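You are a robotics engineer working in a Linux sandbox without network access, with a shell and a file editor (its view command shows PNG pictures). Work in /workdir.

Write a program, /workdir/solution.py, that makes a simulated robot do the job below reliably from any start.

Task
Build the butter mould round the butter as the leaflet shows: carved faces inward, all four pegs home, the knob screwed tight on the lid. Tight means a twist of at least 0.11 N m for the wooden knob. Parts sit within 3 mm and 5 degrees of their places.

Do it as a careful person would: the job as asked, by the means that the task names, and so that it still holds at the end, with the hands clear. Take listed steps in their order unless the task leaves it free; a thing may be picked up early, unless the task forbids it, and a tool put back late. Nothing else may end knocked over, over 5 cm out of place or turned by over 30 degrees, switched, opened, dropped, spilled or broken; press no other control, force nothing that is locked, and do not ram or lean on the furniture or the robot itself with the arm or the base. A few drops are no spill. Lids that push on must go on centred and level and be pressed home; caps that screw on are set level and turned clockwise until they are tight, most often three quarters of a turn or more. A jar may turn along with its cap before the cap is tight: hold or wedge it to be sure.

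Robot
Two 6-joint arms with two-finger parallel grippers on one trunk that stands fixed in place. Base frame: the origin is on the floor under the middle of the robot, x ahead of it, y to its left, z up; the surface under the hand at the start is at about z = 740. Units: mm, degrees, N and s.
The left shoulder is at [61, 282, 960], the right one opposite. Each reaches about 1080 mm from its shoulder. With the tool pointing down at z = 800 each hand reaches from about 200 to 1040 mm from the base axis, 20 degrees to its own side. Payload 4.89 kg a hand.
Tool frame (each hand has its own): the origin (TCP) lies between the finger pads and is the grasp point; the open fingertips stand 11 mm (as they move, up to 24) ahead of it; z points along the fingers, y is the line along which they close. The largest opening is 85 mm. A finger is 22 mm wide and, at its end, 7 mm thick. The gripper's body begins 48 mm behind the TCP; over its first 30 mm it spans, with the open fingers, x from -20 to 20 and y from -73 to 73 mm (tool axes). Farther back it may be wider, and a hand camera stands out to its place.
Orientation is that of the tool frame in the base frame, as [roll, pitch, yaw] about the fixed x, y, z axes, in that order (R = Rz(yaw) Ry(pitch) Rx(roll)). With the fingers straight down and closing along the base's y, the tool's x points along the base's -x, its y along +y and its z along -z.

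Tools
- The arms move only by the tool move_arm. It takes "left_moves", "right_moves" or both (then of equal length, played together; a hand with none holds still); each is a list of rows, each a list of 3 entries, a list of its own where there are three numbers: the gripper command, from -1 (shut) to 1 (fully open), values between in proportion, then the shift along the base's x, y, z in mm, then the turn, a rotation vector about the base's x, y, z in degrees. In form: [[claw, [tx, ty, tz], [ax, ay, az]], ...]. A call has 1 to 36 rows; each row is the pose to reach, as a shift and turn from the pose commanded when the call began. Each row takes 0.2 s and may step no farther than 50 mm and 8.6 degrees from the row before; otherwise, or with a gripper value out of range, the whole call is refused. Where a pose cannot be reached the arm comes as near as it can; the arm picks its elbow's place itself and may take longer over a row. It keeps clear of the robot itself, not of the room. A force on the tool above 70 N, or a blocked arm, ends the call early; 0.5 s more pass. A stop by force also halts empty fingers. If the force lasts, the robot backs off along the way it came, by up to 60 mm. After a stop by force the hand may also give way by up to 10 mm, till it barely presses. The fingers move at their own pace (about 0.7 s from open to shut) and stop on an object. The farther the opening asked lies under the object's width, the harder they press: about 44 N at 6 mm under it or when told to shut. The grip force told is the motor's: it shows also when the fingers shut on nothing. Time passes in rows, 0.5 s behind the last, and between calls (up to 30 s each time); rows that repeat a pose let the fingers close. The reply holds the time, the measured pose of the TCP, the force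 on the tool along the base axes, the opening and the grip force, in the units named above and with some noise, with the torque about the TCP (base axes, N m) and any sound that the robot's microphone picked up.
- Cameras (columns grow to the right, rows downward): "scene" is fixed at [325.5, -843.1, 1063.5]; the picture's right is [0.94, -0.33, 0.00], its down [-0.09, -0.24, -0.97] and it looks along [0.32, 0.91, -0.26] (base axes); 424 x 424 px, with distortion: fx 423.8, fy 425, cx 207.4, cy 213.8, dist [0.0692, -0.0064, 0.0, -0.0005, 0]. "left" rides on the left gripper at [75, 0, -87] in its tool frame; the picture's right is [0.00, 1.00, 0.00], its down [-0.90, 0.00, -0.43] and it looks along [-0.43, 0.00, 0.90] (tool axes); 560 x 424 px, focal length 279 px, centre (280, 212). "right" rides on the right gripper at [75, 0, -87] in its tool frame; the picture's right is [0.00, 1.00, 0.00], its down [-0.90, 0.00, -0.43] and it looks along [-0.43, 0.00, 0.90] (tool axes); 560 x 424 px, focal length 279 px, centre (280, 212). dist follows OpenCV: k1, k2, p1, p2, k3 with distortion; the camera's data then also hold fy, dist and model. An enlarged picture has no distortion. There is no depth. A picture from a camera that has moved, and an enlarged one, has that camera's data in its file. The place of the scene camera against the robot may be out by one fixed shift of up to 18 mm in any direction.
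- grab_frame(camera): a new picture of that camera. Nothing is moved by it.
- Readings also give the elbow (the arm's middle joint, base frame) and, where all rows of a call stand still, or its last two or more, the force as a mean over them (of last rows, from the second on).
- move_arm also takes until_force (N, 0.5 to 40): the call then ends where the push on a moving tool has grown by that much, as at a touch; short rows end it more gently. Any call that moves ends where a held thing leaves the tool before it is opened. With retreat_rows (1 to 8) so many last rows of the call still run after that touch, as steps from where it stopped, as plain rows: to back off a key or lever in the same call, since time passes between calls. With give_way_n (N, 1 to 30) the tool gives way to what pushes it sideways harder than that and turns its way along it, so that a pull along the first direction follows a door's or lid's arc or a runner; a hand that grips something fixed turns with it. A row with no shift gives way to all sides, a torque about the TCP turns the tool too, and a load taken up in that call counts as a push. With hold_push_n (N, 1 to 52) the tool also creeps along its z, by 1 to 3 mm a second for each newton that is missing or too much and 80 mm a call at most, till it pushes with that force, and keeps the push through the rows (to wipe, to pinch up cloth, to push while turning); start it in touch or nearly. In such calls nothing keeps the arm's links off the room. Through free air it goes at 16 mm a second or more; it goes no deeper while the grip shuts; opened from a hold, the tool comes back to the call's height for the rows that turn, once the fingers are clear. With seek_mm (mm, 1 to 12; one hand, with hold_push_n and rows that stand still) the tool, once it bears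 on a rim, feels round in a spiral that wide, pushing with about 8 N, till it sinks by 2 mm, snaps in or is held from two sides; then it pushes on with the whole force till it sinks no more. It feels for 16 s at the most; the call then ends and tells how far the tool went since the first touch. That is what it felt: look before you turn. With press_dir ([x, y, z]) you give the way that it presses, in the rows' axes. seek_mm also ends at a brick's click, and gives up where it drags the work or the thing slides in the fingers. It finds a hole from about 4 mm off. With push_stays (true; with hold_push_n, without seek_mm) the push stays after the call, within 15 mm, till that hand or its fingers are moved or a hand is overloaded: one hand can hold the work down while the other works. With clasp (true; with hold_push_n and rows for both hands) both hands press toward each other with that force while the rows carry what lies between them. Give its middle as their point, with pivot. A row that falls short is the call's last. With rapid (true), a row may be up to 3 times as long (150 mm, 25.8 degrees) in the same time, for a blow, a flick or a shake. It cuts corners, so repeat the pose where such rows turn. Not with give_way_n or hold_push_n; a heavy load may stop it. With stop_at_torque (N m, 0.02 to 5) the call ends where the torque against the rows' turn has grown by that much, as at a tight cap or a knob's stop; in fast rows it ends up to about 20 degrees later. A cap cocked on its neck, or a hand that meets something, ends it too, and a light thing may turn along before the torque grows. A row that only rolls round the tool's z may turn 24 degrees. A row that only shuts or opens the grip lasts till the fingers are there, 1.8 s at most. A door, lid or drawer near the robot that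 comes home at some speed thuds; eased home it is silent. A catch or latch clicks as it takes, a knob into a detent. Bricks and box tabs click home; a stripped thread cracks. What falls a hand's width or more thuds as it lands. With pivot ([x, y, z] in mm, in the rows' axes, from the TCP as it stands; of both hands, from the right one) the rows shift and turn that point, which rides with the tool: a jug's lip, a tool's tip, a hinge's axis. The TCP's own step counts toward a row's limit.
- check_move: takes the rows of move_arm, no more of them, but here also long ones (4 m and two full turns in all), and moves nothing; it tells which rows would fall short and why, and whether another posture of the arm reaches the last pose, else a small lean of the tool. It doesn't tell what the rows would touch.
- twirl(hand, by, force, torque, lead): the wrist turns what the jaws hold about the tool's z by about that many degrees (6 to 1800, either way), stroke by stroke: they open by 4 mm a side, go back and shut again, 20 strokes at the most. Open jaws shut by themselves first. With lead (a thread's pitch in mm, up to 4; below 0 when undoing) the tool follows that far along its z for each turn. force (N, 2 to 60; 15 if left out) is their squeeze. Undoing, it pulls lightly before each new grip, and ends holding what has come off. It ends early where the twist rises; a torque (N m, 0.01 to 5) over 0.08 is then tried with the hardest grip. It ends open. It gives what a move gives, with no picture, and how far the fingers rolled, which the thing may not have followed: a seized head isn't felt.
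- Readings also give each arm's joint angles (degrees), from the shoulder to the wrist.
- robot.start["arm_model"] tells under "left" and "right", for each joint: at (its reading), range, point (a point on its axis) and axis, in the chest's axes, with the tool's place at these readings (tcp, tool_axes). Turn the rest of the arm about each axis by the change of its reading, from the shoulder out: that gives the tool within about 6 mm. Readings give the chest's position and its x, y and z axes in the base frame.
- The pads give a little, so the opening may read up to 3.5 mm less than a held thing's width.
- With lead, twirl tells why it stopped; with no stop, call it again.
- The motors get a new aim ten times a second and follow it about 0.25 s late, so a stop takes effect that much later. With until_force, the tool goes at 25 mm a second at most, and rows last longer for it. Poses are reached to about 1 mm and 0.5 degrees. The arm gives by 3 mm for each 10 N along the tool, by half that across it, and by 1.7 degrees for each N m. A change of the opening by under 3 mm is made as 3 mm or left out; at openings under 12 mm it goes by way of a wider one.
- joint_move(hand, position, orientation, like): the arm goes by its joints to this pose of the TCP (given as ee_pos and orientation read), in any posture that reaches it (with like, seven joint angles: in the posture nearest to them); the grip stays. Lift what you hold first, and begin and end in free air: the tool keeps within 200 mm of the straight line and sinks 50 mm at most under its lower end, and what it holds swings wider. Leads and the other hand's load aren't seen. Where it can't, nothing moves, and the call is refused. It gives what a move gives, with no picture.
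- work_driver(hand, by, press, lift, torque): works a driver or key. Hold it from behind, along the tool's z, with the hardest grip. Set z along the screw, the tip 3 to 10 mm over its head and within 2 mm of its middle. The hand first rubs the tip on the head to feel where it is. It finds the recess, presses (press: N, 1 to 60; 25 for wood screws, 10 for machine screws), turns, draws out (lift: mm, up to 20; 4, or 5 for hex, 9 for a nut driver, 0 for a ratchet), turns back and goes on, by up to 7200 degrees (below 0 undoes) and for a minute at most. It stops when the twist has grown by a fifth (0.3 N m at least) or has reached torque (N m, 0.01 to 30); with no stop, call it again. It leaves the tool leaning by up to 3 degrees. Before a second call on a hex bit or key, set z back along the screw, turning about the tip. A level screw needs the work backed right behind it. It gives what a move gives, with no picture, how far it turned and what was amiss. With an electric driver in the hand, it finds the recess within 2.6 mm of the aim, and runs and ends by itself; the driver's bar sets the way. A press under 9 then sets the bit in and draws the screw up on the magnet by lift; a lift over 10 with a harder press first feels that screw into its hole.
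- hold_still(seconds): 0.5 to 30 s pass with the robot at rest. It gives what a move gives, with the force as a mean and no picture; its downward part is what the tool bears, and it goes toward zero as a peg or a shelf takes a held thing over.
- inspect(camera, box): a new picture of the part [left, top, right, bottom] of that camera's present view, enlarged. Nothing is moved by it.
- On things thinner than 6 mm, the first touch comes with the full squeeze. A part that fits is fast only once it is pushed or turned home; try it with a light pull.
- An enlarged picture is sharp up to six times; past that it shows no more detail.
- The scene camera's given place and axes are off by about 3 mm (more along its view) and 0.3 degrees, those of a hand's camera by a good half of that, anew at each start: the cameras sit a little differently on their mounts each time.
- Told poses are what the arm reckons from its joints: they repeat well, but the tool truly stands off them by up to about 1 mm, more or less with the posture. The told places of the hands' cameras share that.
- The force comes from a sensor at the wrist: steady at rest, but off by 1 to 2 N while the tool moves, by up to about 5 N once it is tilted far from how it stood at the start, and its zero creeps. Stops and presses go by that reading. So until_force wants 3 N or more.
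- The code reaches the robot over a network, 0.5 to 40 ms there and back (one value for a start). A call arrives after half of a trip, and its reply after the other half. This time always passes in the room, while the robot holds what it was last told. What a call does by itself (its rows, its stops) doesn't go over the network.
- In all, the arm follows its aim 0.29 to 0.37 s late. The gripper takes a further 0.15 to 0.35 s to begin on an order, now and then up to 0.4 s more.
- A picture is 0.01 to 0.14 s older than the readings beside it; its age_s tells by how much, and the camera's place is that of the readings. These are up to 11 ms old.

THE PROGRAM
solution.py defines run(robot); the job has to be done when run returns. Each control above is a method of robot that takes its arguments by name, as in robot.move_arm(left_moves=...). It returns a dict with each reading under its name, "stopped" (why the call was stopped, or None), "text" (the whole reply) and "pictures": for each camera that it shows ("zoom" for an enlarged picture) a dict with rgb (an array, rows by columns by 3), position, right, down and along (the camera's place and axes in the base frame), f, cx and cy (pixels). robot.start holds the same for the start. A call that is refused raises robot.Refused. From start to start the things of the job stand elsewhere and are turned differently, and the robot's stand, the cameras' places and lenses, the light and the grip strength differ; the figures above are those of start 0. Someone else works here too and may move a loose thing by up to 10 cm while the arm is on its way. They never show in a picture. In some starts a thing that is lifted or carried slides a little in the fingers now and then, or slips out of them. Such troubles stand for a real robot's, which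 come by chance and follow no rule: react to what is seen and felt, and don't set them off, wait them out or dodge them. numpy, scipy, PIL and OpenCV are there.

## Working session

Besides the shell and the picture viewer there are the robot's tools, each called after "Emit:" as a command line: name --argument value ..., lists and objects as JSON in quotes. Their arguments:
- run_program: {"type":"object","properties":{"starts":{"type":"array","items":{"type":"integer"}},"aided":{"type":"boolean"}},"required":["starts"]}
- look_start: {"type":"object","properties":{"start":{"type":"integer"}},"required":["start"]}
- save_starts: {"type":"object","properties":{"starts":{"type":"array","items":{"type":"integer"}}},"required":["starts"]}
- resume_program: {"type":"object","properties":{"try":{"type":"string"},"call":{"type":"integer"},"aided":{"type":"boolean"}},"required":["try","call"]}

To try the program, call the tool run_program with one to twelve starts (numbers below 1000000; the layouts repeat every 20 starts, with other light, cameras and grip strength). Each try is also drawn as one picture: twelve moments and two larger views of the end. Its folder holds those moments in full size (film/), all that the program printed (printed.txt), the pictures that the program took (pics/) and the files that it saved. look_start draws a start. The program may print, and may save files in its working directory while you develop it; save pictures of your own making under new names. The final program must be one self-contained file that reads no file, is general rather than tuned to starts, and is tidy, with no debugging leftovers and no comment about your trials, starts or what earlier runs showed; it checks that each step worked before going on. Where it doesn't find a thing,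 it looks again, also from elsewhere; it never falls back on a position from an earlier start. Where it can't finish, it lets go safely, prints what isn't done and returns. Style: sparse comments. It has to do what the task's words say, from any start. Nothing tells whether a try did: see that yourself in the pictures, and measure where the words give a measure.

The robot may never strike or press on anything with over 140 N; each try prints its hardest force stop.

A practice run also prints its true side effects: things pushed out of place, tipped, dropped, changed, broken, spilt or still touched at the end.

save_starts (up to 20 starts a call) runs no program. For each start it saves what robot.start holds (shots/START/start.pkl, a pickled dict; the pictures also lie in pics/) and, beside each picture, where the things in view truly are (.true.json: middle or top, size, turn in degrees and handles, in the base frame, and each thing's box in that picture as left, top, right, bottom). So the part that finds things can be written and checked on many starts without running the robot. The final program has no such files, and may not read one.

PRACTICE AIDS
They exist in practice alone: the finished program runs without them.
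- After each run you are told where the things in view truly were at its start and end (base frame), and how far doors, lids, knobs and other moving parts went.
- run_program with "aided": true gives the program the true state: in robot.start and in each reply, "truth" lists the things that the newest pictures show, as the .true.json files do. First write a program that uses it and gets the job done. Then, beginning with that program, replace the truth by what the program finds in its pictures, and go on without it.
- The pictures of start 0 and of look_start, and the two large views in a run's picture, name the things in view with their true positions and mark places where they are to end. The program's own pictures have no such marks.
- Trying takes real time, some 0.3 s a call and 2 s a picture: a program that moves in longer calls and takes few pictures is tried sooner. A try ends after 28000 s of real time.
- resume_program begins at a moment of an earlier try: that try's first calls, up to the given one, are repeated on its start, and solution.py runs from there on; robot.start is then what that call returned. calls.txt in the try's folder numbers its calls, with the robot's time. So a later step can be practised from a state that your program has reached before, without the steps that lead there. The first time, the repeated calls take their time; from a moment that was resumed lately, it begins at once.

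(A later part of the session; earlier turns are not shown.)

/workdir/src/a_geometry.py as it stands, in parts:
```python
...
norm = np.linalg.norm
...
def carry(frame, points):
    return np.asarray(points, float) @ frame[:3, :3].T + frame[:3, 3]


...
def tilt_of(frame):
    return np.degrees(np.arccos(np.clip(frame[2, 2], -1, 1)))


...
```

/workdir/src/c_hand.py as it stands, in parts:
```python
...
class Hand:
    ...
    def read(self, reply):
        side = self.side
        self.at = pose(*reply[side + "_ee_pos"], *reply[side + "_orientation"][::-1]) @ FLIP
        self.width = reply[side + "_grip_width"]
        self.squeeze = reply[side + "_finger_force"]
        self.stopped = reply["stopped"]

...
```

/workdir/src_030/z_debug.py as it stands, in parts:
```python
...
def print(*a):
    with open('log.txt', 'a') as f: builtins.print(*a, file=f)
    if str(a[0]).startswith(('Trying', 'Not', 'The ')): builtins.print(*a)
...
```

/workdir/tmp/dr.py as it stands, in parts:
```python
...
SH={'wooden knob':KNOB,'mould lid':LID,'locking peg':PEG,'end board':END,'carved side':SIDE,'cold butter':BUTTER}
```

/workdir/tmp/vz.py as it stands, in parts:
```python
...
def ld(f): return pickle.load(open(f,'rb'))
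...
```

```bash
cd /workdir; cat tmp/dr.py tmp/ts.py tmp/x_drop.py tmp/sum.sh tmp/show.py tmp/ed.py; ls runs | tail -30; ls tmp
```

```text
exec(open('/workdir/tmp/vz.py').read())
def dload(s,k,run='031'):
    d=ld(f'/workdir/runs/{run}_start{s}/drop{k}.pkl')
    mk=lambda a:View(a['pic'],a['mount'],a['hand'],a['width'])
    return d,[mk(a) for a,b in d['views']],[mk(b) for a,b in d['views']]
SH={'wooden knob':KNOB,'mould lid':LID,'locking peg':PEG,'end board':END,'carved side':SIDE,'cold butter':BUTTER}
import os; os.environ['OPENBLAS_NUM_THREADS']='1'
exec(open('/workdir/tmp/dr.py').read())
cv2.setNumThreads(1)
if os.path.exists('/workdir/tmp/srch.py'): exec(open('/workdir/tmp/srch.py').read())
def one(sk):
    s,k=sk
    try: d,W,Z=dload(s,k)
    except Exception: return None
    sh=SH[d['name']]; t0=time.time()
    R=260 if sh in (KNOB,PEG) else 130
    fs=search(W,sh,d['held'][:3,3],R,[(BED,d['bed'])],{PEG:4,END:2,SIDE:2}.get(sh,1))
    tt=[t for t in d['truth'] if t['name']==d['name']]
    o=[];used=set()
    for t in tt:
        c=np.array(t['centre']); m=[(norm(carry(f.at,sh.middle)-c),i) for i,f in enumerate(fs)]
        if m and min(m)[0]<7:
            i=min(m)[1]; used.add(i); tl=tilt_of(fs[i].at)
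            e=min(abs(tl-t['tilt']),abs(180-tl-t['tilt'])) if sh in (END,SIDE,BUTTER) else abs(tl-t['tilt'])
            o.append('T%d:%.2f e%.1f/%.0f'%(t['tilt'],fs[i].score,min(m)[0],e))
        else: o.append('T%d:MISS@%d'%(t['tilt'],norm(c[:2]-d['held'][:2,3])))
    fp=['%.2f'%f.score for i,f in enumerate(fs) if i not in used][:2]
    pickle.dump([(f.at,f.score) for f in fs],open(f'/workdir/tmp/res_{s}_{k}.pkl','wb'))
    return '%d.%d %s %.0fs | %s | false %s'%(s,k,d['name'].split()[-1],time.time()-t0,' '.join(o),' '.join(fp))
if __name__=='__main__':
    from multiprocessing import Pool
    ks=[int(c) for c in sys.argv[1]]; ss=[int(c) for c in (sys.argv[2] if len(sys.argv)>2 else '01236789')]
    with Pool(2) as p:
        for r in p.imap(one,[(s,k) for k in ks for s in ss]):
            if r: print(r,flush=True)

def _drops(robot):
    rng = np.random.default_rng(int(robot.start['left_ee_pos'][0] * 10))
    job = Job(robot)
    truth = robot.start['truth']
    plan = [('right', WOODEN_KNOB, 'wooden knob'), ('right', MOULD_LID, 'mould lid'), ('right', LOCKING_PEG, 'locking peg'), ('right', LOCKING_PEG, 'locking peg'),
            ('right', END_BOARD, 'end board'), ('right', END_BOARD, 'end board'), ('left', CARVED_SIDE, 'carved side'), ('left', CARVED_SIDE, 'carved side'), ('left', COLD_BUTTER, 'cold butter')]
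    done = set()
    for k, (side, kind, name) in enumerate(plan):
        hand = job.take_turn(side)
        if side not in done:
            job.calibrate_camera(hand); done.add(side)
            hand.travel(pose(620, 300 * hand.sign, 1100), 85); hand.look()
            truth = _D['truth']
        tt = [t for t in truth if t['name'] == name and t['tilt'] < 2 and abs(t['foot_top_z'][0] - kind.rest[2, 3]) < 2]
        if not tt: continue
        t = tt[rng.integers(len(tt))]
        at = pose(*t['centre'][:2], kind.rest[2, 3], t['yaw'])
        grasp = min(kind.grasps, key=lambda g: abs(hand.wrist(at @ g)))
        try:
            job.take(hand, kind, at, grasp)
            h = rng.uniform(42, 100)
            hand.go(raised(hand.aim, 42), 15)
            s = rng.choice([0.15, 1])
            off = np.r_[rng.uniform(-12, 12) * s, rng.uniform(-25, 25) * s, 0, rng.uniform(-20, 20) * s, rng.uniform(-20, 20) * s, 0]
            hand.go(raised(hand.aim, h - 42) @ nudge(off))
            held = hand.at @ hand.load.seat
            hand.load = None
            hand.grip(85)
        except Trouble as e:
            print('Not', e); held = at; hand.load = None
        hand.rise()
        near = held[:3, 3]
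        base = pose(*near[:2], 1020)
        out = []
        for turn in (-135, -45, 45, 135):
            p = hand.leaned(base @ pose(yaw=hand.posture(base).heading + turn) @ pose(-70))
            hand.travel(p, 85)
            w = hand.look(); a = dict(_D['view'])
            z = hand.look(box(both(120), both(120), (0, 40)) + (*near[:2], TABLE)); b = dict(_D['view'])
            out.append((a, b))
        truth2 = out[-1][0]['truth']
        seen = {}
        for a, b in out:
            for t in a['truth']: seen[(t['name'], tuple(np.round(np.array(t['centre']) / 8)))] = t
        truth = list(seen.values()) + [t for t in truth if t['name'] != name]
        pickle.dump(dict(name=name, held=held, views=out, truth=list(seen.values()), side=side, bed=job.bed), open('drop%d.pkl' % k, 'wb'))
        _D['view'] = None
        print('The', name, [(t['centre'], t['tilt']) for t in seen.values() if t['name'] == name and (t['tilt'] > 2 or norm(np.array(t['centre'][:2]) - near[:2]) < 30)])
def _flush(): _D['fits'] = []
def run(robot):
    _D['truth'] = robot.start.get('truth')
    _drops(_Spy(robot))
#!/bin/bash
# summary of unusual lines in a batch
for d in /workdir/runs/$1_start*; do echo "== $(basename $d) $(tail -n1 $d/log.txt)"; grep -n -E "Trying|Not |!!|^The" $d/log.txt | grep -v "fingers rolled" | cut -c1-170
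awk '/^  view/{v=$2} /fit .* d \[/{ if (prev ~ /^  view/ && prev ~ /ff ([3-9]|[1-9][0-9])\./) { s=$0; sub(/.* d \[ */,"",s); split(s,a," +"); if (a[3]+0<-1.5 || a[3]+0>1.5) print "  slide? view", v, $2, $3, a[3] } } {prev=$0}' $d/log.txt; done
import sys
exec(open('/workdir/tmp/vz.py').read())
def vload(run,n):
    d=ld(glob.glob(f'/workdir/runs/{run}/v{n:03d}.pkl')[0])
    return View(d['pic'],d['mount'],d['hand'],d['width']),d
def overlay(run,n,S=1.5,dots=True):
    v,d=vload(run,n)
    items=[(None,Fit(f['at'],f['score'],[f['matches']] if isinstance(f['matches'],tuple) and f['matches'] else f['matches'] or ())) for f in d['fits']] if dots else []
    im=draw(v,items,S)
    cv2.putText(im,f'{run}:{n}',(5,20),0,.6,(0,0,255),2)
    return im
def pad(ims):
    H=max(i.shape[0] for i in ims);W=max(i.shape[1] for i in ims)
    return [cv2.copyMakeBorder(i,0,H-i.shape[0],0,W-i.shape[1],0) for i in ims]
if __name__=='__main__':
    a=sys.argv[1:]
    run=a[0];S=float(a[1]);nc=int(a[2])
    ims=[overlay(run,abs(int(n)),S,int(n)>0) for n in a[3:]]
    tile(pad(ims),nc,'/workdir/tmp/o.png')
def sub(f,a,b):
    f='/workdir/src/'+{'a':'a_geometry','b':'b_vision','c':'c_hand','d':'d_job','z':'z_debug'}.get(f,f)+'.py'
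    s=open(f).read(); assert s.count(a)==1,(f,a,s.count(a)); open(f,'w').write(s.replace(a,b))
028_start10
028_start4
028_start7
028_start8
028_start9
029_start0
029_start10
029_start11
029_start8
030_start10
030_start11
030_start12
030_start13
030_start14
030_start15
030_start16
030_start17
030_start4
030_start5
030_start8
030_start9
031_start0
031_start1
031_start2
031_start3
031_start6
031_start7
031_start8
031_start9
032_start15
a.png
b.png
col.py
dr.py
dump.py
dump.txt
e1.py
e2.py
e3.py
e4.py
e5.py
ed.py
fitbutter.py
g1.py
g2.py
lay.py
leaf.png
lib0.py
lib1.py
m0.png
m1.png
m1.py
m2.py
mont.py
o.png
rect.py
res_0_0.pkl
res_0_1.pkl
res_0_2.pkl
res_0_3.pkl
res_0_4.pkl
res_0_6.pkl
res_0_7.pkl
res_0_8.pkl
res_1_0.pkl
res_1_2.pkl
res_1_3.pkl
res_1_4.pkl
res_1_5.pkl
res_1_6.pkl
res_1_8.pkl
res_2_0.pkl
res_2_1.pkl
res_2_2.pkl
res_2_3.pkl
res_2_4.pkl
res_2_6.pkl
res_2_7.pkl
res_2_8.pkl
res_3_0.pkl
res_3_1.pkl
res_3_2.pkl
res_3_3.pkl
res_3_4.pkl
res_3_5.pkl
res_3_6.pkl
res_3_7.pkl
res_3_8.pkl
res_6_0.pkl
res_6_1.pkl
res_6_2.pkl
res_6_3.pkl
res_6_4.pkl
res_6_5.pkl
res_6_6.pkl
res_6_7.pkl
res_6_8.pkl
res_7_0.pkl
res_7_1.pkl
res_7_2.pkl
res_7_3.pkl
res_7_4.pkl
res_7_5.pkl
res_7_6.pkl
res_7_8.pkl
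res_8_0.pkl
res_8_1.pkl
res_8_2.pkl
res_8_3.pkl
res_8_4.pkl
res_8_5.pkl
res_8_6.pkl
res_8_7.pkl
res_8_8.pkl
res_9_0.pkl
res_9_1.pkl
res_9_2.pkl
res_9_3.pkl
res_9_4.pkl
res_9_5.pkl
res_9_6.pkl
res_9_8.pkl
show.py
srch_old.py
sum.sh
t1.py
t2.py
ts.py
tune.py
tune1.txt
tune2.txt
vz.py
x1.py
x_drop.py
```

View /workdir/start0/pics/000_scene.png

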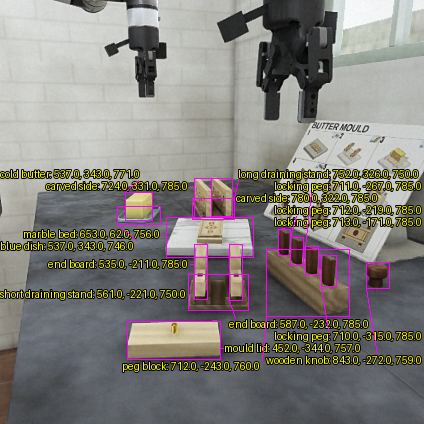

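```bash
cd /workdir; cat tmp/vz.py; cat > tmp/e6.py <<'E'
exec(open('/workdir/tmp/dr.py').read())
for k in range(9):
  for s in (0,1,2,3,6,7,8,9):
    try: d=ld(f'/workdir/runs/031_start{s}/drop{k}.pkl')
    except Exception: continue
    sh=SH[d['name']]
    try: r=ld(f'/workdir/tmp/res_{s}_{k}.pkl')
    except Exception: continue
    o=[]
    for at,sc in r:
        c=carry(at,sh.middle); 
        if tilt_of(at)>3 or norm(c[:2]-d['held'][:2,3])<35: o.append('%.2f d%d z%d tilt%d zx%.1f zy%.1f low%d'%(sc,norm(c[:2]-d['held'][:2,3]),c[2]-740,tilt_of(at),at[2,0],at[2,1],carry(at,sh.corners)[:,2].min()-740))
    print(k,s,d['name'].split()[-1],' | '.join(o))
E
python3 tmp/e6.py
```

```text
import sys,pickle,json,time,glob
for f in ('a_geometry','b_vision'): exec(open(f'/workdir/src/{f}.py').read())
np.set_printoptions(precision=2,suppress=True,linewidth=200)
def ld(f): return pickle.load(open(f,'rb'))
def handpose(r,h):
    return pose(*r[h+'_ee_pos'],*r[h+'_orientation'][::-1])@FLIP
def oldview(f,mount=np.eye(4)):
    p=ld(f);H=np.eye(4);H[:3,:3]=p['R'];H[:3,3]=p['tcp'];return View(p,mount,H@FLIP,p['w']),p
def draw(view,items,S=2,grip=False,crop=None):
    im=cv2.resize(view.rgb.astype('u1')[...,::-1],None,fx=S,fy=S,interpolation=cv2.INTER_CUBIC)
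    for shape,f in items:
        if not f.matches: continue
        P,n,q,w=f.matches if isinstance(f.matches,tuple) else f.matches[0];px=view.project(carry(f.at,P))
        for a,ww in zip(px,w): cv2.circle(im,tuple(np.round((a*S-.5)*16).astype(int)),12,(0,255,0) if ww>.3 else (255,0,255),-1,cv2.LINE_AA,4)
    if grip:
        for pts in gripper_solids(grip):
            px=view.project(carry(view.hand,pts))*S;cv2.polylines(im,[cv2.convexHull(np.clip(px,-5000,5000).astype('i4'))],True,(0,0,255))
    return im
def tile(ims,nc,out):
    while len(ims)%nc: ims.append(ims[0]*0)
    cv2.imwrite(out,np.vstack([np.hstack(ims[i:i+nc]) for i in range(0,len(ims),nc)]))
0 0 knob 0.83 d1 z18 tilt0 zx-0.0 zy0.0 low0
0 1 knob 0.81 d204 z19 tilt178 zx0.0 zy0.0 low0
0 2 knob 0.83 d31 z17 tilt75 zx-0.3 zy0.9 low0
0 3 knob 
0 6 knob 0.85 d43 z16 tilt73 zx-0.1 zy-1.0 low0
0 7 knob 0.85 d72 z19 tilt180 zx-0.0 zy-0.0 low0
0 8 knob 0.85 d80 z19 tilt180 zx-0.0 zy0.0 low0
0 9 knob 0.63 d155 z19 tilt74 zx-0.7 zy-0.6 low3
1 0 lid 0.78 d0 z17 tilt0 zx0.0 zy-0.0 low0
1 2 lid 0.79 d3 z16 tilt0 zx0.0 zy-0.0 low0
1 3 lid 0.82 d4 z17 tilt0 zx-0.0 zy-0.0 low0
1 6 lid 0.95 d6 z16 tilt0 zx0.0 zy-0.0 low0
1 7 lid 0.79 d12 z17 tilt0 zx0.0 zy-0.0 low0
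1 8 lid 0.87 d11 z17 tilt0 zx0.0 zy0.0 low0
1 9 lid 0.90 d13 z17 tilt0 zx0.0 zy-0.0 low0
2 0 peg 0.84 d84 z6 tilt90 zx-0.1 zy1.0 low0 | 0.63 d84 z17 tilt87 zx-0.1 zy1.0 low10
2 1 peg 0.70 d102 z51 tilt89 zx-1.0 zy0.0 low40
2 2 peg 0.80 d2 z79 tilt1 zx0.0 zy-0.0 low40
2 3 peg 0.64 d367 z23 tilt53 zx-0.0 zy-0.8 low-1 | 0.64 d3 z47 tilt1 zx-0.0 zy0.0 low9
2 6 peg 0.78 d48 z4 tilt91 zx0.0 zy-1.0 low-2
2 7 peg 0.76 d63 z46 tilt91 zx-0.0 zy1.0 low39 | 0.66 d23 z45 tilt1 zx0.0 zy-0.0 low6
2 8 peg 0.71 d86 z11 tilt89 zx1.0 zy-0.0 low0
2 9 peg 0.80 d197 z5 tilt88 zx0.1 zy-1.0 low0 | 0.65 d114 z44 tilt3 zx-0.1 zy0.0 low5 | 0.66 d16 z44 tilt0 zx-0.0 zy-0.0 low6
3 0 peg 0.84 d94 z6 tilt90 zx0.1 zy-1.0 low0 | 0.77 d76 z5 tilt89 zx-0.0 zy1.0 low0
3 1 peg 0.76 d76 z51 tilt89 zx-1.0 zy0.0 low40 | 0.69 d2 z45 tilt1 zx0.0 zy0.0 low6
3 2 peg 0.73 d5 z45 tilt0 zx-0.0 zy-0.0 low7
3 3 peg 0.62 d118 z12 tilt99 zx-0.3 zy-0.9 low-1
3 6 peg 0.76 d114 z4 tilt89 zx0.0 zy-1.0 low0 | 0.74 d77 z31 tilt136 zx0.0 zy0.7 low0
3 7 peg 0.84 d62 z5 tilt90 zx-0.0 zy-1.0 low0 | 0.77 d75 z46 tilt90 zx-0.0 zy-1.0 low40
3 8 peg 0.86 d141 z5 tilt89 zx0.0 zy1.0 low0 | 0.74 d62 z10 tilt89 zx1.0 zy-0.0 low0 | 0.69 d24 z45 tilt0 zx0.0 zy-0.0 low6
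3 9 peg 0.82 d303 z7 tilt89 zx-0.0 zy1.0 low1 | 0.78 d58 z5 tilt90 zx-0.0 zy-1.0 low0
4 0 board 0.89 d15 z45 tilt21 zx0.4 zy0.0 low8 | 0.92 d40 z46 tilt14 zx0.2 zy0.0 low8
4 1 board 0.83 d9 z45 tilt0 zx0.0 zy0.0 low8
4 2 board 0.84 d47 z47 tilt119 zx0.8 zy-0.4 low4 | 0.88 d73 z46 tilt15 zx0.3 zy-0.0 low8
4 3 board 0.82 d27 z46 tilt179 zx0.0 zy-0.0 low8
4 6 board 0.88 d54 z42 tilt10 zx-0.0 zy-0.2 low0
4 7 board 0.87 d34 z46 tilt0 zx-0.0 zy0.0 low8
4 8 board 0.85 d2 z45 tilt0 zx0.0 zy0.0 low8
4 9 board 0.80 d99 z9 tilt89 zx1.0 zy-0.0 low0
5 1 board 0.83 d36 z55 tilt40 zx0.0 zy0.6 low1 | 0.42 d37 z15 tilt88 zx1.0 zy0.0 low4
5 3 board 0.84 d57 z46 tilt179 zx-0.0 zy0.0 low8 | 0.78 d69 z31 tilt65 zx-0.9 zy-0.2 low3
5 6 board 0.90 d87 z41 tilt11 zx-0.0 zy-0.2 low0 | 0.87 d2 z45 tilt0 zx0.0 zy-0.0 low7 | 0.50 d58 z34 tilt176 zx-0.0 zy0.0 low-4 | 0.49 d75 z46 tilt168 zx0.1 zy0.2 low4 | 0.48 d64 z44 tilt161 zx0.0 zy0.3 low0
5 7 board 0.81 d75 z21 tilt102 zx1.0 zy-0.1 low1 | 0.44 d45 z10 tilt89 zx-1.0 zy-0.0 low1 | 0.43 d39 z24 tilt89 zx-1.0 zy0.2 low0
5 8 board 0.85 d32 z56 tilt37 zx0.4 zy-0.4 low11
5 9 board 0.89 d79 z13 tilt95 zx1.0 zy0.1 low0 | 0.77 d141 z8 tilt90 zx-1.0 zy0.0 low0 | 0.48 d18 z20 tilt100 zx-1.0 zy0.1 low1 | 0.43 d78 z28 tilt129 zx0.8 zy-0.0 low-2 | 0.42 d29 z46 tilt163 zx-0.1 zy0.2 low2 | 0.42 d31 z24 tilt91 zx1.0 zy0.1 low6
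6 0 side 0.78 d1 z45 tilt180 zx0.0 zy-0.0 low8
6 1 side 0.83 d27 z38 tilt123 zx0.0 zy-0.8 low11 | 0.88 d70 z46 tilt164 zx0.0 zy-0.3 low8
6 2 side 0.84 d29 z46 tilt0 zx0.0 zy-0.0 low8 | 0.88 d5 z46 tilt0 zx0.0 zy-0.0 low9
6 3 side 0.74 d1 z45 tilt0 zx-0.0 zy0.0 low8
6 6 side 0.93 d53 z19 tilt106 zx0.0 zy1.0 low1 | 0.80 d51 z46 tilt179 zx-0.0 zy-0.0 low8
6 7 side 0.88 d40 z38 tilt123 zx-0.0 zy0.8 low11 | 0.86 d84 z47 tilt16 zx0.0 zy0.3 low8
6 8 side 0.87 d73 z21 tilt69 zx0.0 zy0.9 low0 | 0.81 d24 z45 tilt179 zx-0.0 zy0.0 low8
6 9 side 0.87 d29 z38 tilt56 zx-0.0 zy-0.8 low10 | 0.89 d68 z46 tilt164 zx0.0 zy0.3 low8
7 0 side 0.77 d2 z45 tilt0 zx-0.0 zy0.0 low7
7 2 side 0.66 d24 z46 tilt179 zx0.0 zy0.0 low8 | 0.63 d4 z46 tilt6 zx-0.0 zy0.1 low8
7 3 side 0.80 d79 z12 tilt95 zx-0.0 zy1.0 low0 | 0.71 d45 z46 tilt179 zx-0.0 zy0.0 low8
7 6 side 0.90 d59 z20 tilt73 zx0.0 zy1.0 low1 | 0.87 d103 z19 tilt106 zx-0.0 zy-1.0 low1
7 8 side 0.89 d89 z22 tilt67 zx-0.0 zy-0.9 low0 | 0.81 d3 z45 tilt179 zx-0.0 zy-0.0 low8
8 0 butter 0.92 d0 z31 tilt0 zx-0.0 zy-0.0 low3
8 1 butter 0.91 d0 z32 tilt179 zx-0.0 zy-0.0 low5
8 2 butter 0.91 d21 z33 tilt0 zx-0.0 zy-0.0 low5
8 3 butter 0.95 d5 z31 tilt179 zx0.0 zy-0.0 low3
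8 6 butter 0.92 d4 z37 tilt11 zx0.0 zy0.2 low6
8 7 butter 0.96 d1 z32 tilt179 zx-0.0 zy-0.0 low4
8 8 butter 0.91 d7 z32 tilt0 zx0.0 zy0.0 low4
8 9 butter 0.94 d8 z32 tilt0 zx0.0 zy0.0 low4
```

```bash
cd /workdir; grep -n -E "^>|!!" runs/030_start8/log.txt | cut -c1-140 | head -80; python3 - <<'E'
import json
for t in json.load(open('/workdir/shots/0/pics/000_scene.true.json')): print(t) if isinstance(t,dict) else print(t)
E
```

```text
3:> calibrate_camera left t=3 call 1 real 7
4:> find_bed left t=3 call 1 real 7
15:> calibrate_camera right t=24 call 13 real 87
23:> add_end right 1 t=39 call 21 real 136
24:> fetch right t=39 call 21 real 136
37:> review right 0 t=70 call 40 real 247
42:> add_end right -1 t=76 call 44 real 263
43:> fetch right t=76 call 44 real 263
55:> review right 0 t=102 call 61 real 349
61:> add_butter left t=112 call 67 real 378
62:> fetch left t=112 call 67 real 378
76:> review left 0 t=147 call 85 real 487
83:> add_side left 1 t=148 call 87 real 494
84:> fetch left t=148 call 87 real 494
101:> review left 0 t=186 call 110 real 617
109:> thread_side left 1 t=190 call 114 real 626
115:> review left t=203 call 123 real 662
123:> push_side left 1 t=207 call 127 real 673
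128:> review left t=226 call 136 real 721
136:> add_side left -1 t=232 call 140 real 736
137:> fetch left t=232 call 140 real 736
152:> review left 0 t=265 call 161 real 847
161:> thread_side left -1 t=269 call 165 real 860
167:> review left t=283 call 174 real 910
176:> push_side left -1 t=287 call 178 real 924
181:> review left t=306 call 187 real 982
190:> close_sides left t=312 call 191 real 999
191:> add_peg right 1 1 t=317 call 193 real 1010
192:> fetch right t=317 call 193 real 1010
207:> review right 0 t=349 call 211 real 1134
217:> add_peg right -1 -1 t=353 call 215 real 1147
218:> fetch right t=353 call 215 real 1147
232:> review right 0 t=381 call 232 real 1244
243:> add_peg right 1 -1 t=385 call 236 real 1256
244:> fetch right t=385 call 236 real 1256
257:> review right 0 t=416 call 253 real 1364
269:> add_peg right -1 1 t=420 call 257 real 1377
270:> fetch right t=420 call 257 real 1377
284:> review right 0 t=451 call 274 real 1492
297:> add_lid right t=455 call 278 real 1504
298:> fetch right t=455 call 278 real 1504
316:> review right 0 t=486 call 297 real 1606
331:> add_knob right t=488 call 299 real 1613
332:> fetch right t=488 call 299 real 1613
346:    !! call 317 t 570.8 twirl ['fingers rolled: 720.0', 'strokes: 6'] 85.3 52.1
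347:    !! call 319 t 625.3 twirl ['fingers rolled: 720.0', 'strokes: 6'] 85.3 52.1
348:    !! call 321 t 681.3 twirl ['fingers rolled: 720.0', 'strokes: 6'] 85.3 52.1
349:    !! call 323 t 695.6 twirl ['fingers rolled: 9.0', 'strokes: 2', 'stopped: the twist at the wrist rose to the torque asked for'] 85.3
350:    !! call 325 t 709.7 twirl ['fingers rolled: 1.0', 'strokes: 2', 'stopped: the twist at the wrist rose to the torque asked for'] 85.3
351:> review right 0 t=712 call 327 real 2475
368:> square_up right t=716 call 331 real 2487
369:> push_side right 1 t=716 call 331 real 2487
374:> review right t=734 call 340 real 2543
390:> push_side right -1 t=740 call 344 real 2562
395:> review right t=757 call 353 real 2616
time_s
things
```

```bash
cd /workdir; python3 - <<'E'
import json,numpy as np,collections
T=json.load(open('/workdir/shots/0/pics/000_scene.true.json'))['things']
for t in T: print({k:v for k,v in t.items() if k!='box'})
R=collections.defaultdict(list)
import glob
for s in range(20):
    seen={}
    for f in glob.glob(f'/workdir/shots/{s}/pics/*.true.json'):
        for t in json.load(open(f))['things']: seen[(t['name'],tuple(t['centre']))]=t
    for t in seen.values(): R[t['name']].append(t['centre'][:2]+[t['yaw']])
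for k,v in R.items():
    v=np.array(v); print(k,len(v),v.min(0),v.max(0))
E
sed -n 22,60p runs/030_start8/log.txt | cut -c1-170
```

```text
{'name': 'marble bed', 'centre': [653.0, 62.0, 756.0], 'size': [230.0, 184.0, 32.0], 'yaw': 68.0, 'tilt': 0, 'foot_top_z': [740.0, 772.0]}
{'name': 'end board', 'centre': [535.0, -211.0, 785.0], 'size': [16.0, 142.0, 75.0], 'yaw': -21.0, 'tilt': 0, 'foot_top_z': [748.0, 823.0]}
{'name': 'carved side', 'centre': [724.0, 331.0, 785.0], 'size': [196.0, 16.0, 75.0], 'yaw': -99.0, 'tilt': 0, 'foot_top_z': [748.0, 823.0]}
{'name': 'end board', 'centre': [587.0, -232.0, 785.0], 'size': [16.0, 142.0, 75.0], 'yaw': -21.0, 'tilt': 0, 'foot_top_z': [748.0, 823.0]}
{'name': 'carved side', 'centre': [780.0, 322.0, 785.0], 'size': [196.0, 16.0, 75.0], 'yaw': -99.0, 'tilt': 0, 'foot_top_z': [748.0, 823.0]}
{'name': 'locking peg', 'centre': [713.0, -171.0, 785.0], 'size': [22.0, 11.0, 77.0], 'yaw': -91.0, 'tilt': 0, 'foot_top_z': [747.0, 824.0]}
{'name': 'locking peg', 'centre': [712.0, -219.0, 785.0], 'size': [22.0, 11.0, 77.0], 'yaw': -91.0, 'tilt': 0, 'foot_top_z': [747.0, 824.0]}
{'name': 'locking peg', 'centre': [711.0, -267.0, 785.0], 'size': [22.0, 11.0, 77.0], 'yaw': -91.0, 'tilt': 0, 'foot_top_z': [747.0, 824.0]}
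{'name': 'locking peg', 'centre': [710.0, -315.0, 785.0], 'size': [22.0, 11.0, 77.0], 'yaw': -91.0, 'tilt': 0, 'foot_top_z': [747.0, 824.0]}
{'name': 'cold butter', 'centre': [537.0, 343.0, 771.0], 'size': [113.0, 51.0, 55.0], 'yaw': -115.0, 'tilt': 0, 'foot_top_z': [744.0, 799.0]}
{'name': 'mould lid', 'centre': [452.0, -344.0, 757.0], 'size': [118.0, 54.0, 34.0], 'yaw': -17.0, 'tilt': 0, 'foot_top_z': [740.0, 774.0]}
{'name': 'wooden knob', 'centre': [843.0, -272.0, 759.0], 'size': [36.0, 35.0, 38.0], 'yaw': -132.0, 'tilt': 0, 'foot_top_z': [740.0, 778.0]}
{'name': 'peg block', 'centre': [712.0, -243.0, 760.0], 'size': [190.0, 48.0, 40.0], 'yaw': -91.0, 'tilt': 0, 'foot_top_z': [740.0, 780.0]}
{'name': 'short draining stand', 'centre': [561.0, -221.0, 750.0], 'size': [100.0, 96.0, 20.0], 'yaw': -111.0, 'tilt': 0, 'foot_top_z': [740.0, 760.0]}
{'name': 'blue dish', 'centre': [537.0, 343.0, 746.0], 'size': [160.0, 95.0, 12.0], 'yaw': -115.0, 'tilt': 0, 'foot_top_z': [740.0, 752.0]}
{'name': 'long draining stand', 'centre': [752.0, 326.0, 750.0], 'size': [170.0, 96.0, 20.0], 'yaw': -99.0, 'tilt': 0, 'foot_top_z': [740.0, 760.0]}
marble bed 20 [ 434. -104. -174.] [726. 112. 172.]
end board 40 [ 442. -374.  -36.] [ 691. -132.   31.]
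carved side 40 [ 593.  191. -115.] [784. 421. -57.]
locking peg 80 [ 616. -455. -100.] [810. -85. -77.]
cold butter 20 [ 409.  157. -128.] [628. 381. -56.]
mould lid 20 [ 394. -533. -160.] [ 860. -242.  179.]
wooden knob 20 [ 441. -490. -165.] [ 850. -175.  177.]
peg block 19 [ 628. -384. -100.] [ 810. -156.  -77.]
short draining stand 19 [ 467. -363. -126.] [ 640. -137.  -59.]
blue dish 19 [ 409.  157. -128.] [628. 381. -56.]
long draining stand 20 [ 621.  198. -115.] [756. 419. -57.]
leaflet 2 [855.  -6. -95.] [931. 113. -83.]
    calib [-0.4 -2.2 -1.9] [0.12, -0.02, 0.0] [480.9   8.6 740.  142.9   0. ] rms 0.22
> add_end right 1 t=39 call 21 real 136
> fetch right t=39 call 21 real 136
  view 10 t=44 call 24 right at [ 500.2 -280.2 1079.8    0.1    0.1] w 85.3 ff 0.1 f 279
    detect END 0.88/236@591,-262 0.86/230@535,-259 0.43/241@631,-284 0.00/17@732,-64
  view 11 t=51 call 27 right at [ 591.9 -262.4  872.7   87.6    0.2] w 32.1 ff 0.1 f 416
    fit END    0.93/152 d [ 0.2 -0.3  0.   0.   0.   0. ] err [0.6 0.1 0.5] yaw -0.3 tilt 0
    feel short -0.1  off [-0.1  0.2 -0.1] F [-0.3, 0.7, 0.5] call 29
    grip 0.0 -> w 15.9 ff 39.0
  view 12 t=62 call 35 right at [427.3  50.2 859.4  53.    0.1] w 15.9 ff 39.0 f 279
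    fit END    0.68/125 d [-0.  -0.  -2.9 -0.  -0.   0. ] err [ 0.1 -0.   0.9] yaw 0.0 tilt 1
    fit BED    0.91/381 d [-0.1 -0.2  0.   0.   0.   0. ] err [ 0.1 -0.3  0.2] yaw -0.1 tilt 0
    feel short -0.2  off [ 0.2 -0.2 -0.2] F [0.2, 0.3, -0.7] call 37
    feel short 14.2 STOP off [ 0.3  0.3 14.2] F [0.1, 0.8, 0.4] call 38
    grip 27.0 -> w 26.7 ff 0.1
> review right 0 t=70 call 40 real 247
  view 13 t=76 call 44 right at [481.1   8.7 955.2 -36.9   0.1] w 84.8 ff 0.0 f 279
    fit BED    0.90/420 d [ 0.   0.4  0.   0.   0.  -0. ] err [-0.1 -0.6  0.2] yaw -0.1 tilt 0
    fit END    0.88/176 d [-0.5 -0.3  0.   0.   0.   0.1] err [ 0.2 -0.6 -0.5] yaw -0.1 tilt 0
    end +1 [67.5 -0.3  0.1]
> add_end right -1 t=76 call 44 real 263
> fetch right t=76 call 44 real 263
  view 14 t=83 call 48 right at [ 535.4 -259.5  872.8   87.7    0.2] w 32.4 ff 0.0 f 415
    fit END    0.96/151 d [ 0.2 -0.   0.   0.   0.  -0. ] err [0.4 0.1 0.5] yaw -0.3 tilt 0
    feel short 0.6  off [ 0.1 -0.1  0.6] F [-0.2, 0.6, -0.5] call 50
    grip 0.0 -> w 15.9 ff 38.8
  view 15 t=94 call 56 right at [534.9 -32.9 859.5  52.9   0.1] w 15.9 ff 38.9 f 279
    fit END    0.62/108 d [ 0. -0.  1. -0.  0.  0.] err [0.1 0.2 1.1] yaw -0.1 tilt 0
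    fit END    0.63/115 d [ 0.2 -0.  -0.  -0.  -0.7  0. ] err [0.4 0.7 0.1] yaw -0.1 tilt 0
    fit BED    0.89/289 d [ 0.5 -0.4  0.   0.   0.   0. ] err [-0.2  0.   0.2] yaw -0.1 tilt 0
    feel short -0.1  off [ 0.2 -0.5 -0.1] F [-0.7, 1.6, -0.8] call 58
    feel short 13.3 STOP off [ 0.4 -0.2 13.3] F [-0.2, 1.0, 0.9] call 59
    grip 27.0 -> w 26.7 ff 0.0
> review right 0 t=102 call 61 real 349
  view 16 t=108 call 65 right at [481.2   9.3 955.2 -36.9   0.1] w 85.3 ff 0.0 f 279
    fit BED    0.90/373 d [-0.5  0.3  0.   0.   0.  -0. ] err [-0.1 -0.5  0.2] yaw -0.1 tilt 0
    fit END    0.89/176 d [0.1 0.  0.  0.  0.  0. ] err [ 0.2 -0.5 -0.5] yaw -0.0 tilt 0
    fit END    0.82/240 d [-0.9 -0.1  0.   0.   0.   0.1] err [ 0.9 -1.1 -0.5] yaw -0.1 tilt 0
    end +1 [67.6 -0.3  0.1] end -1 [-68.9  -0.1   0.1]
```

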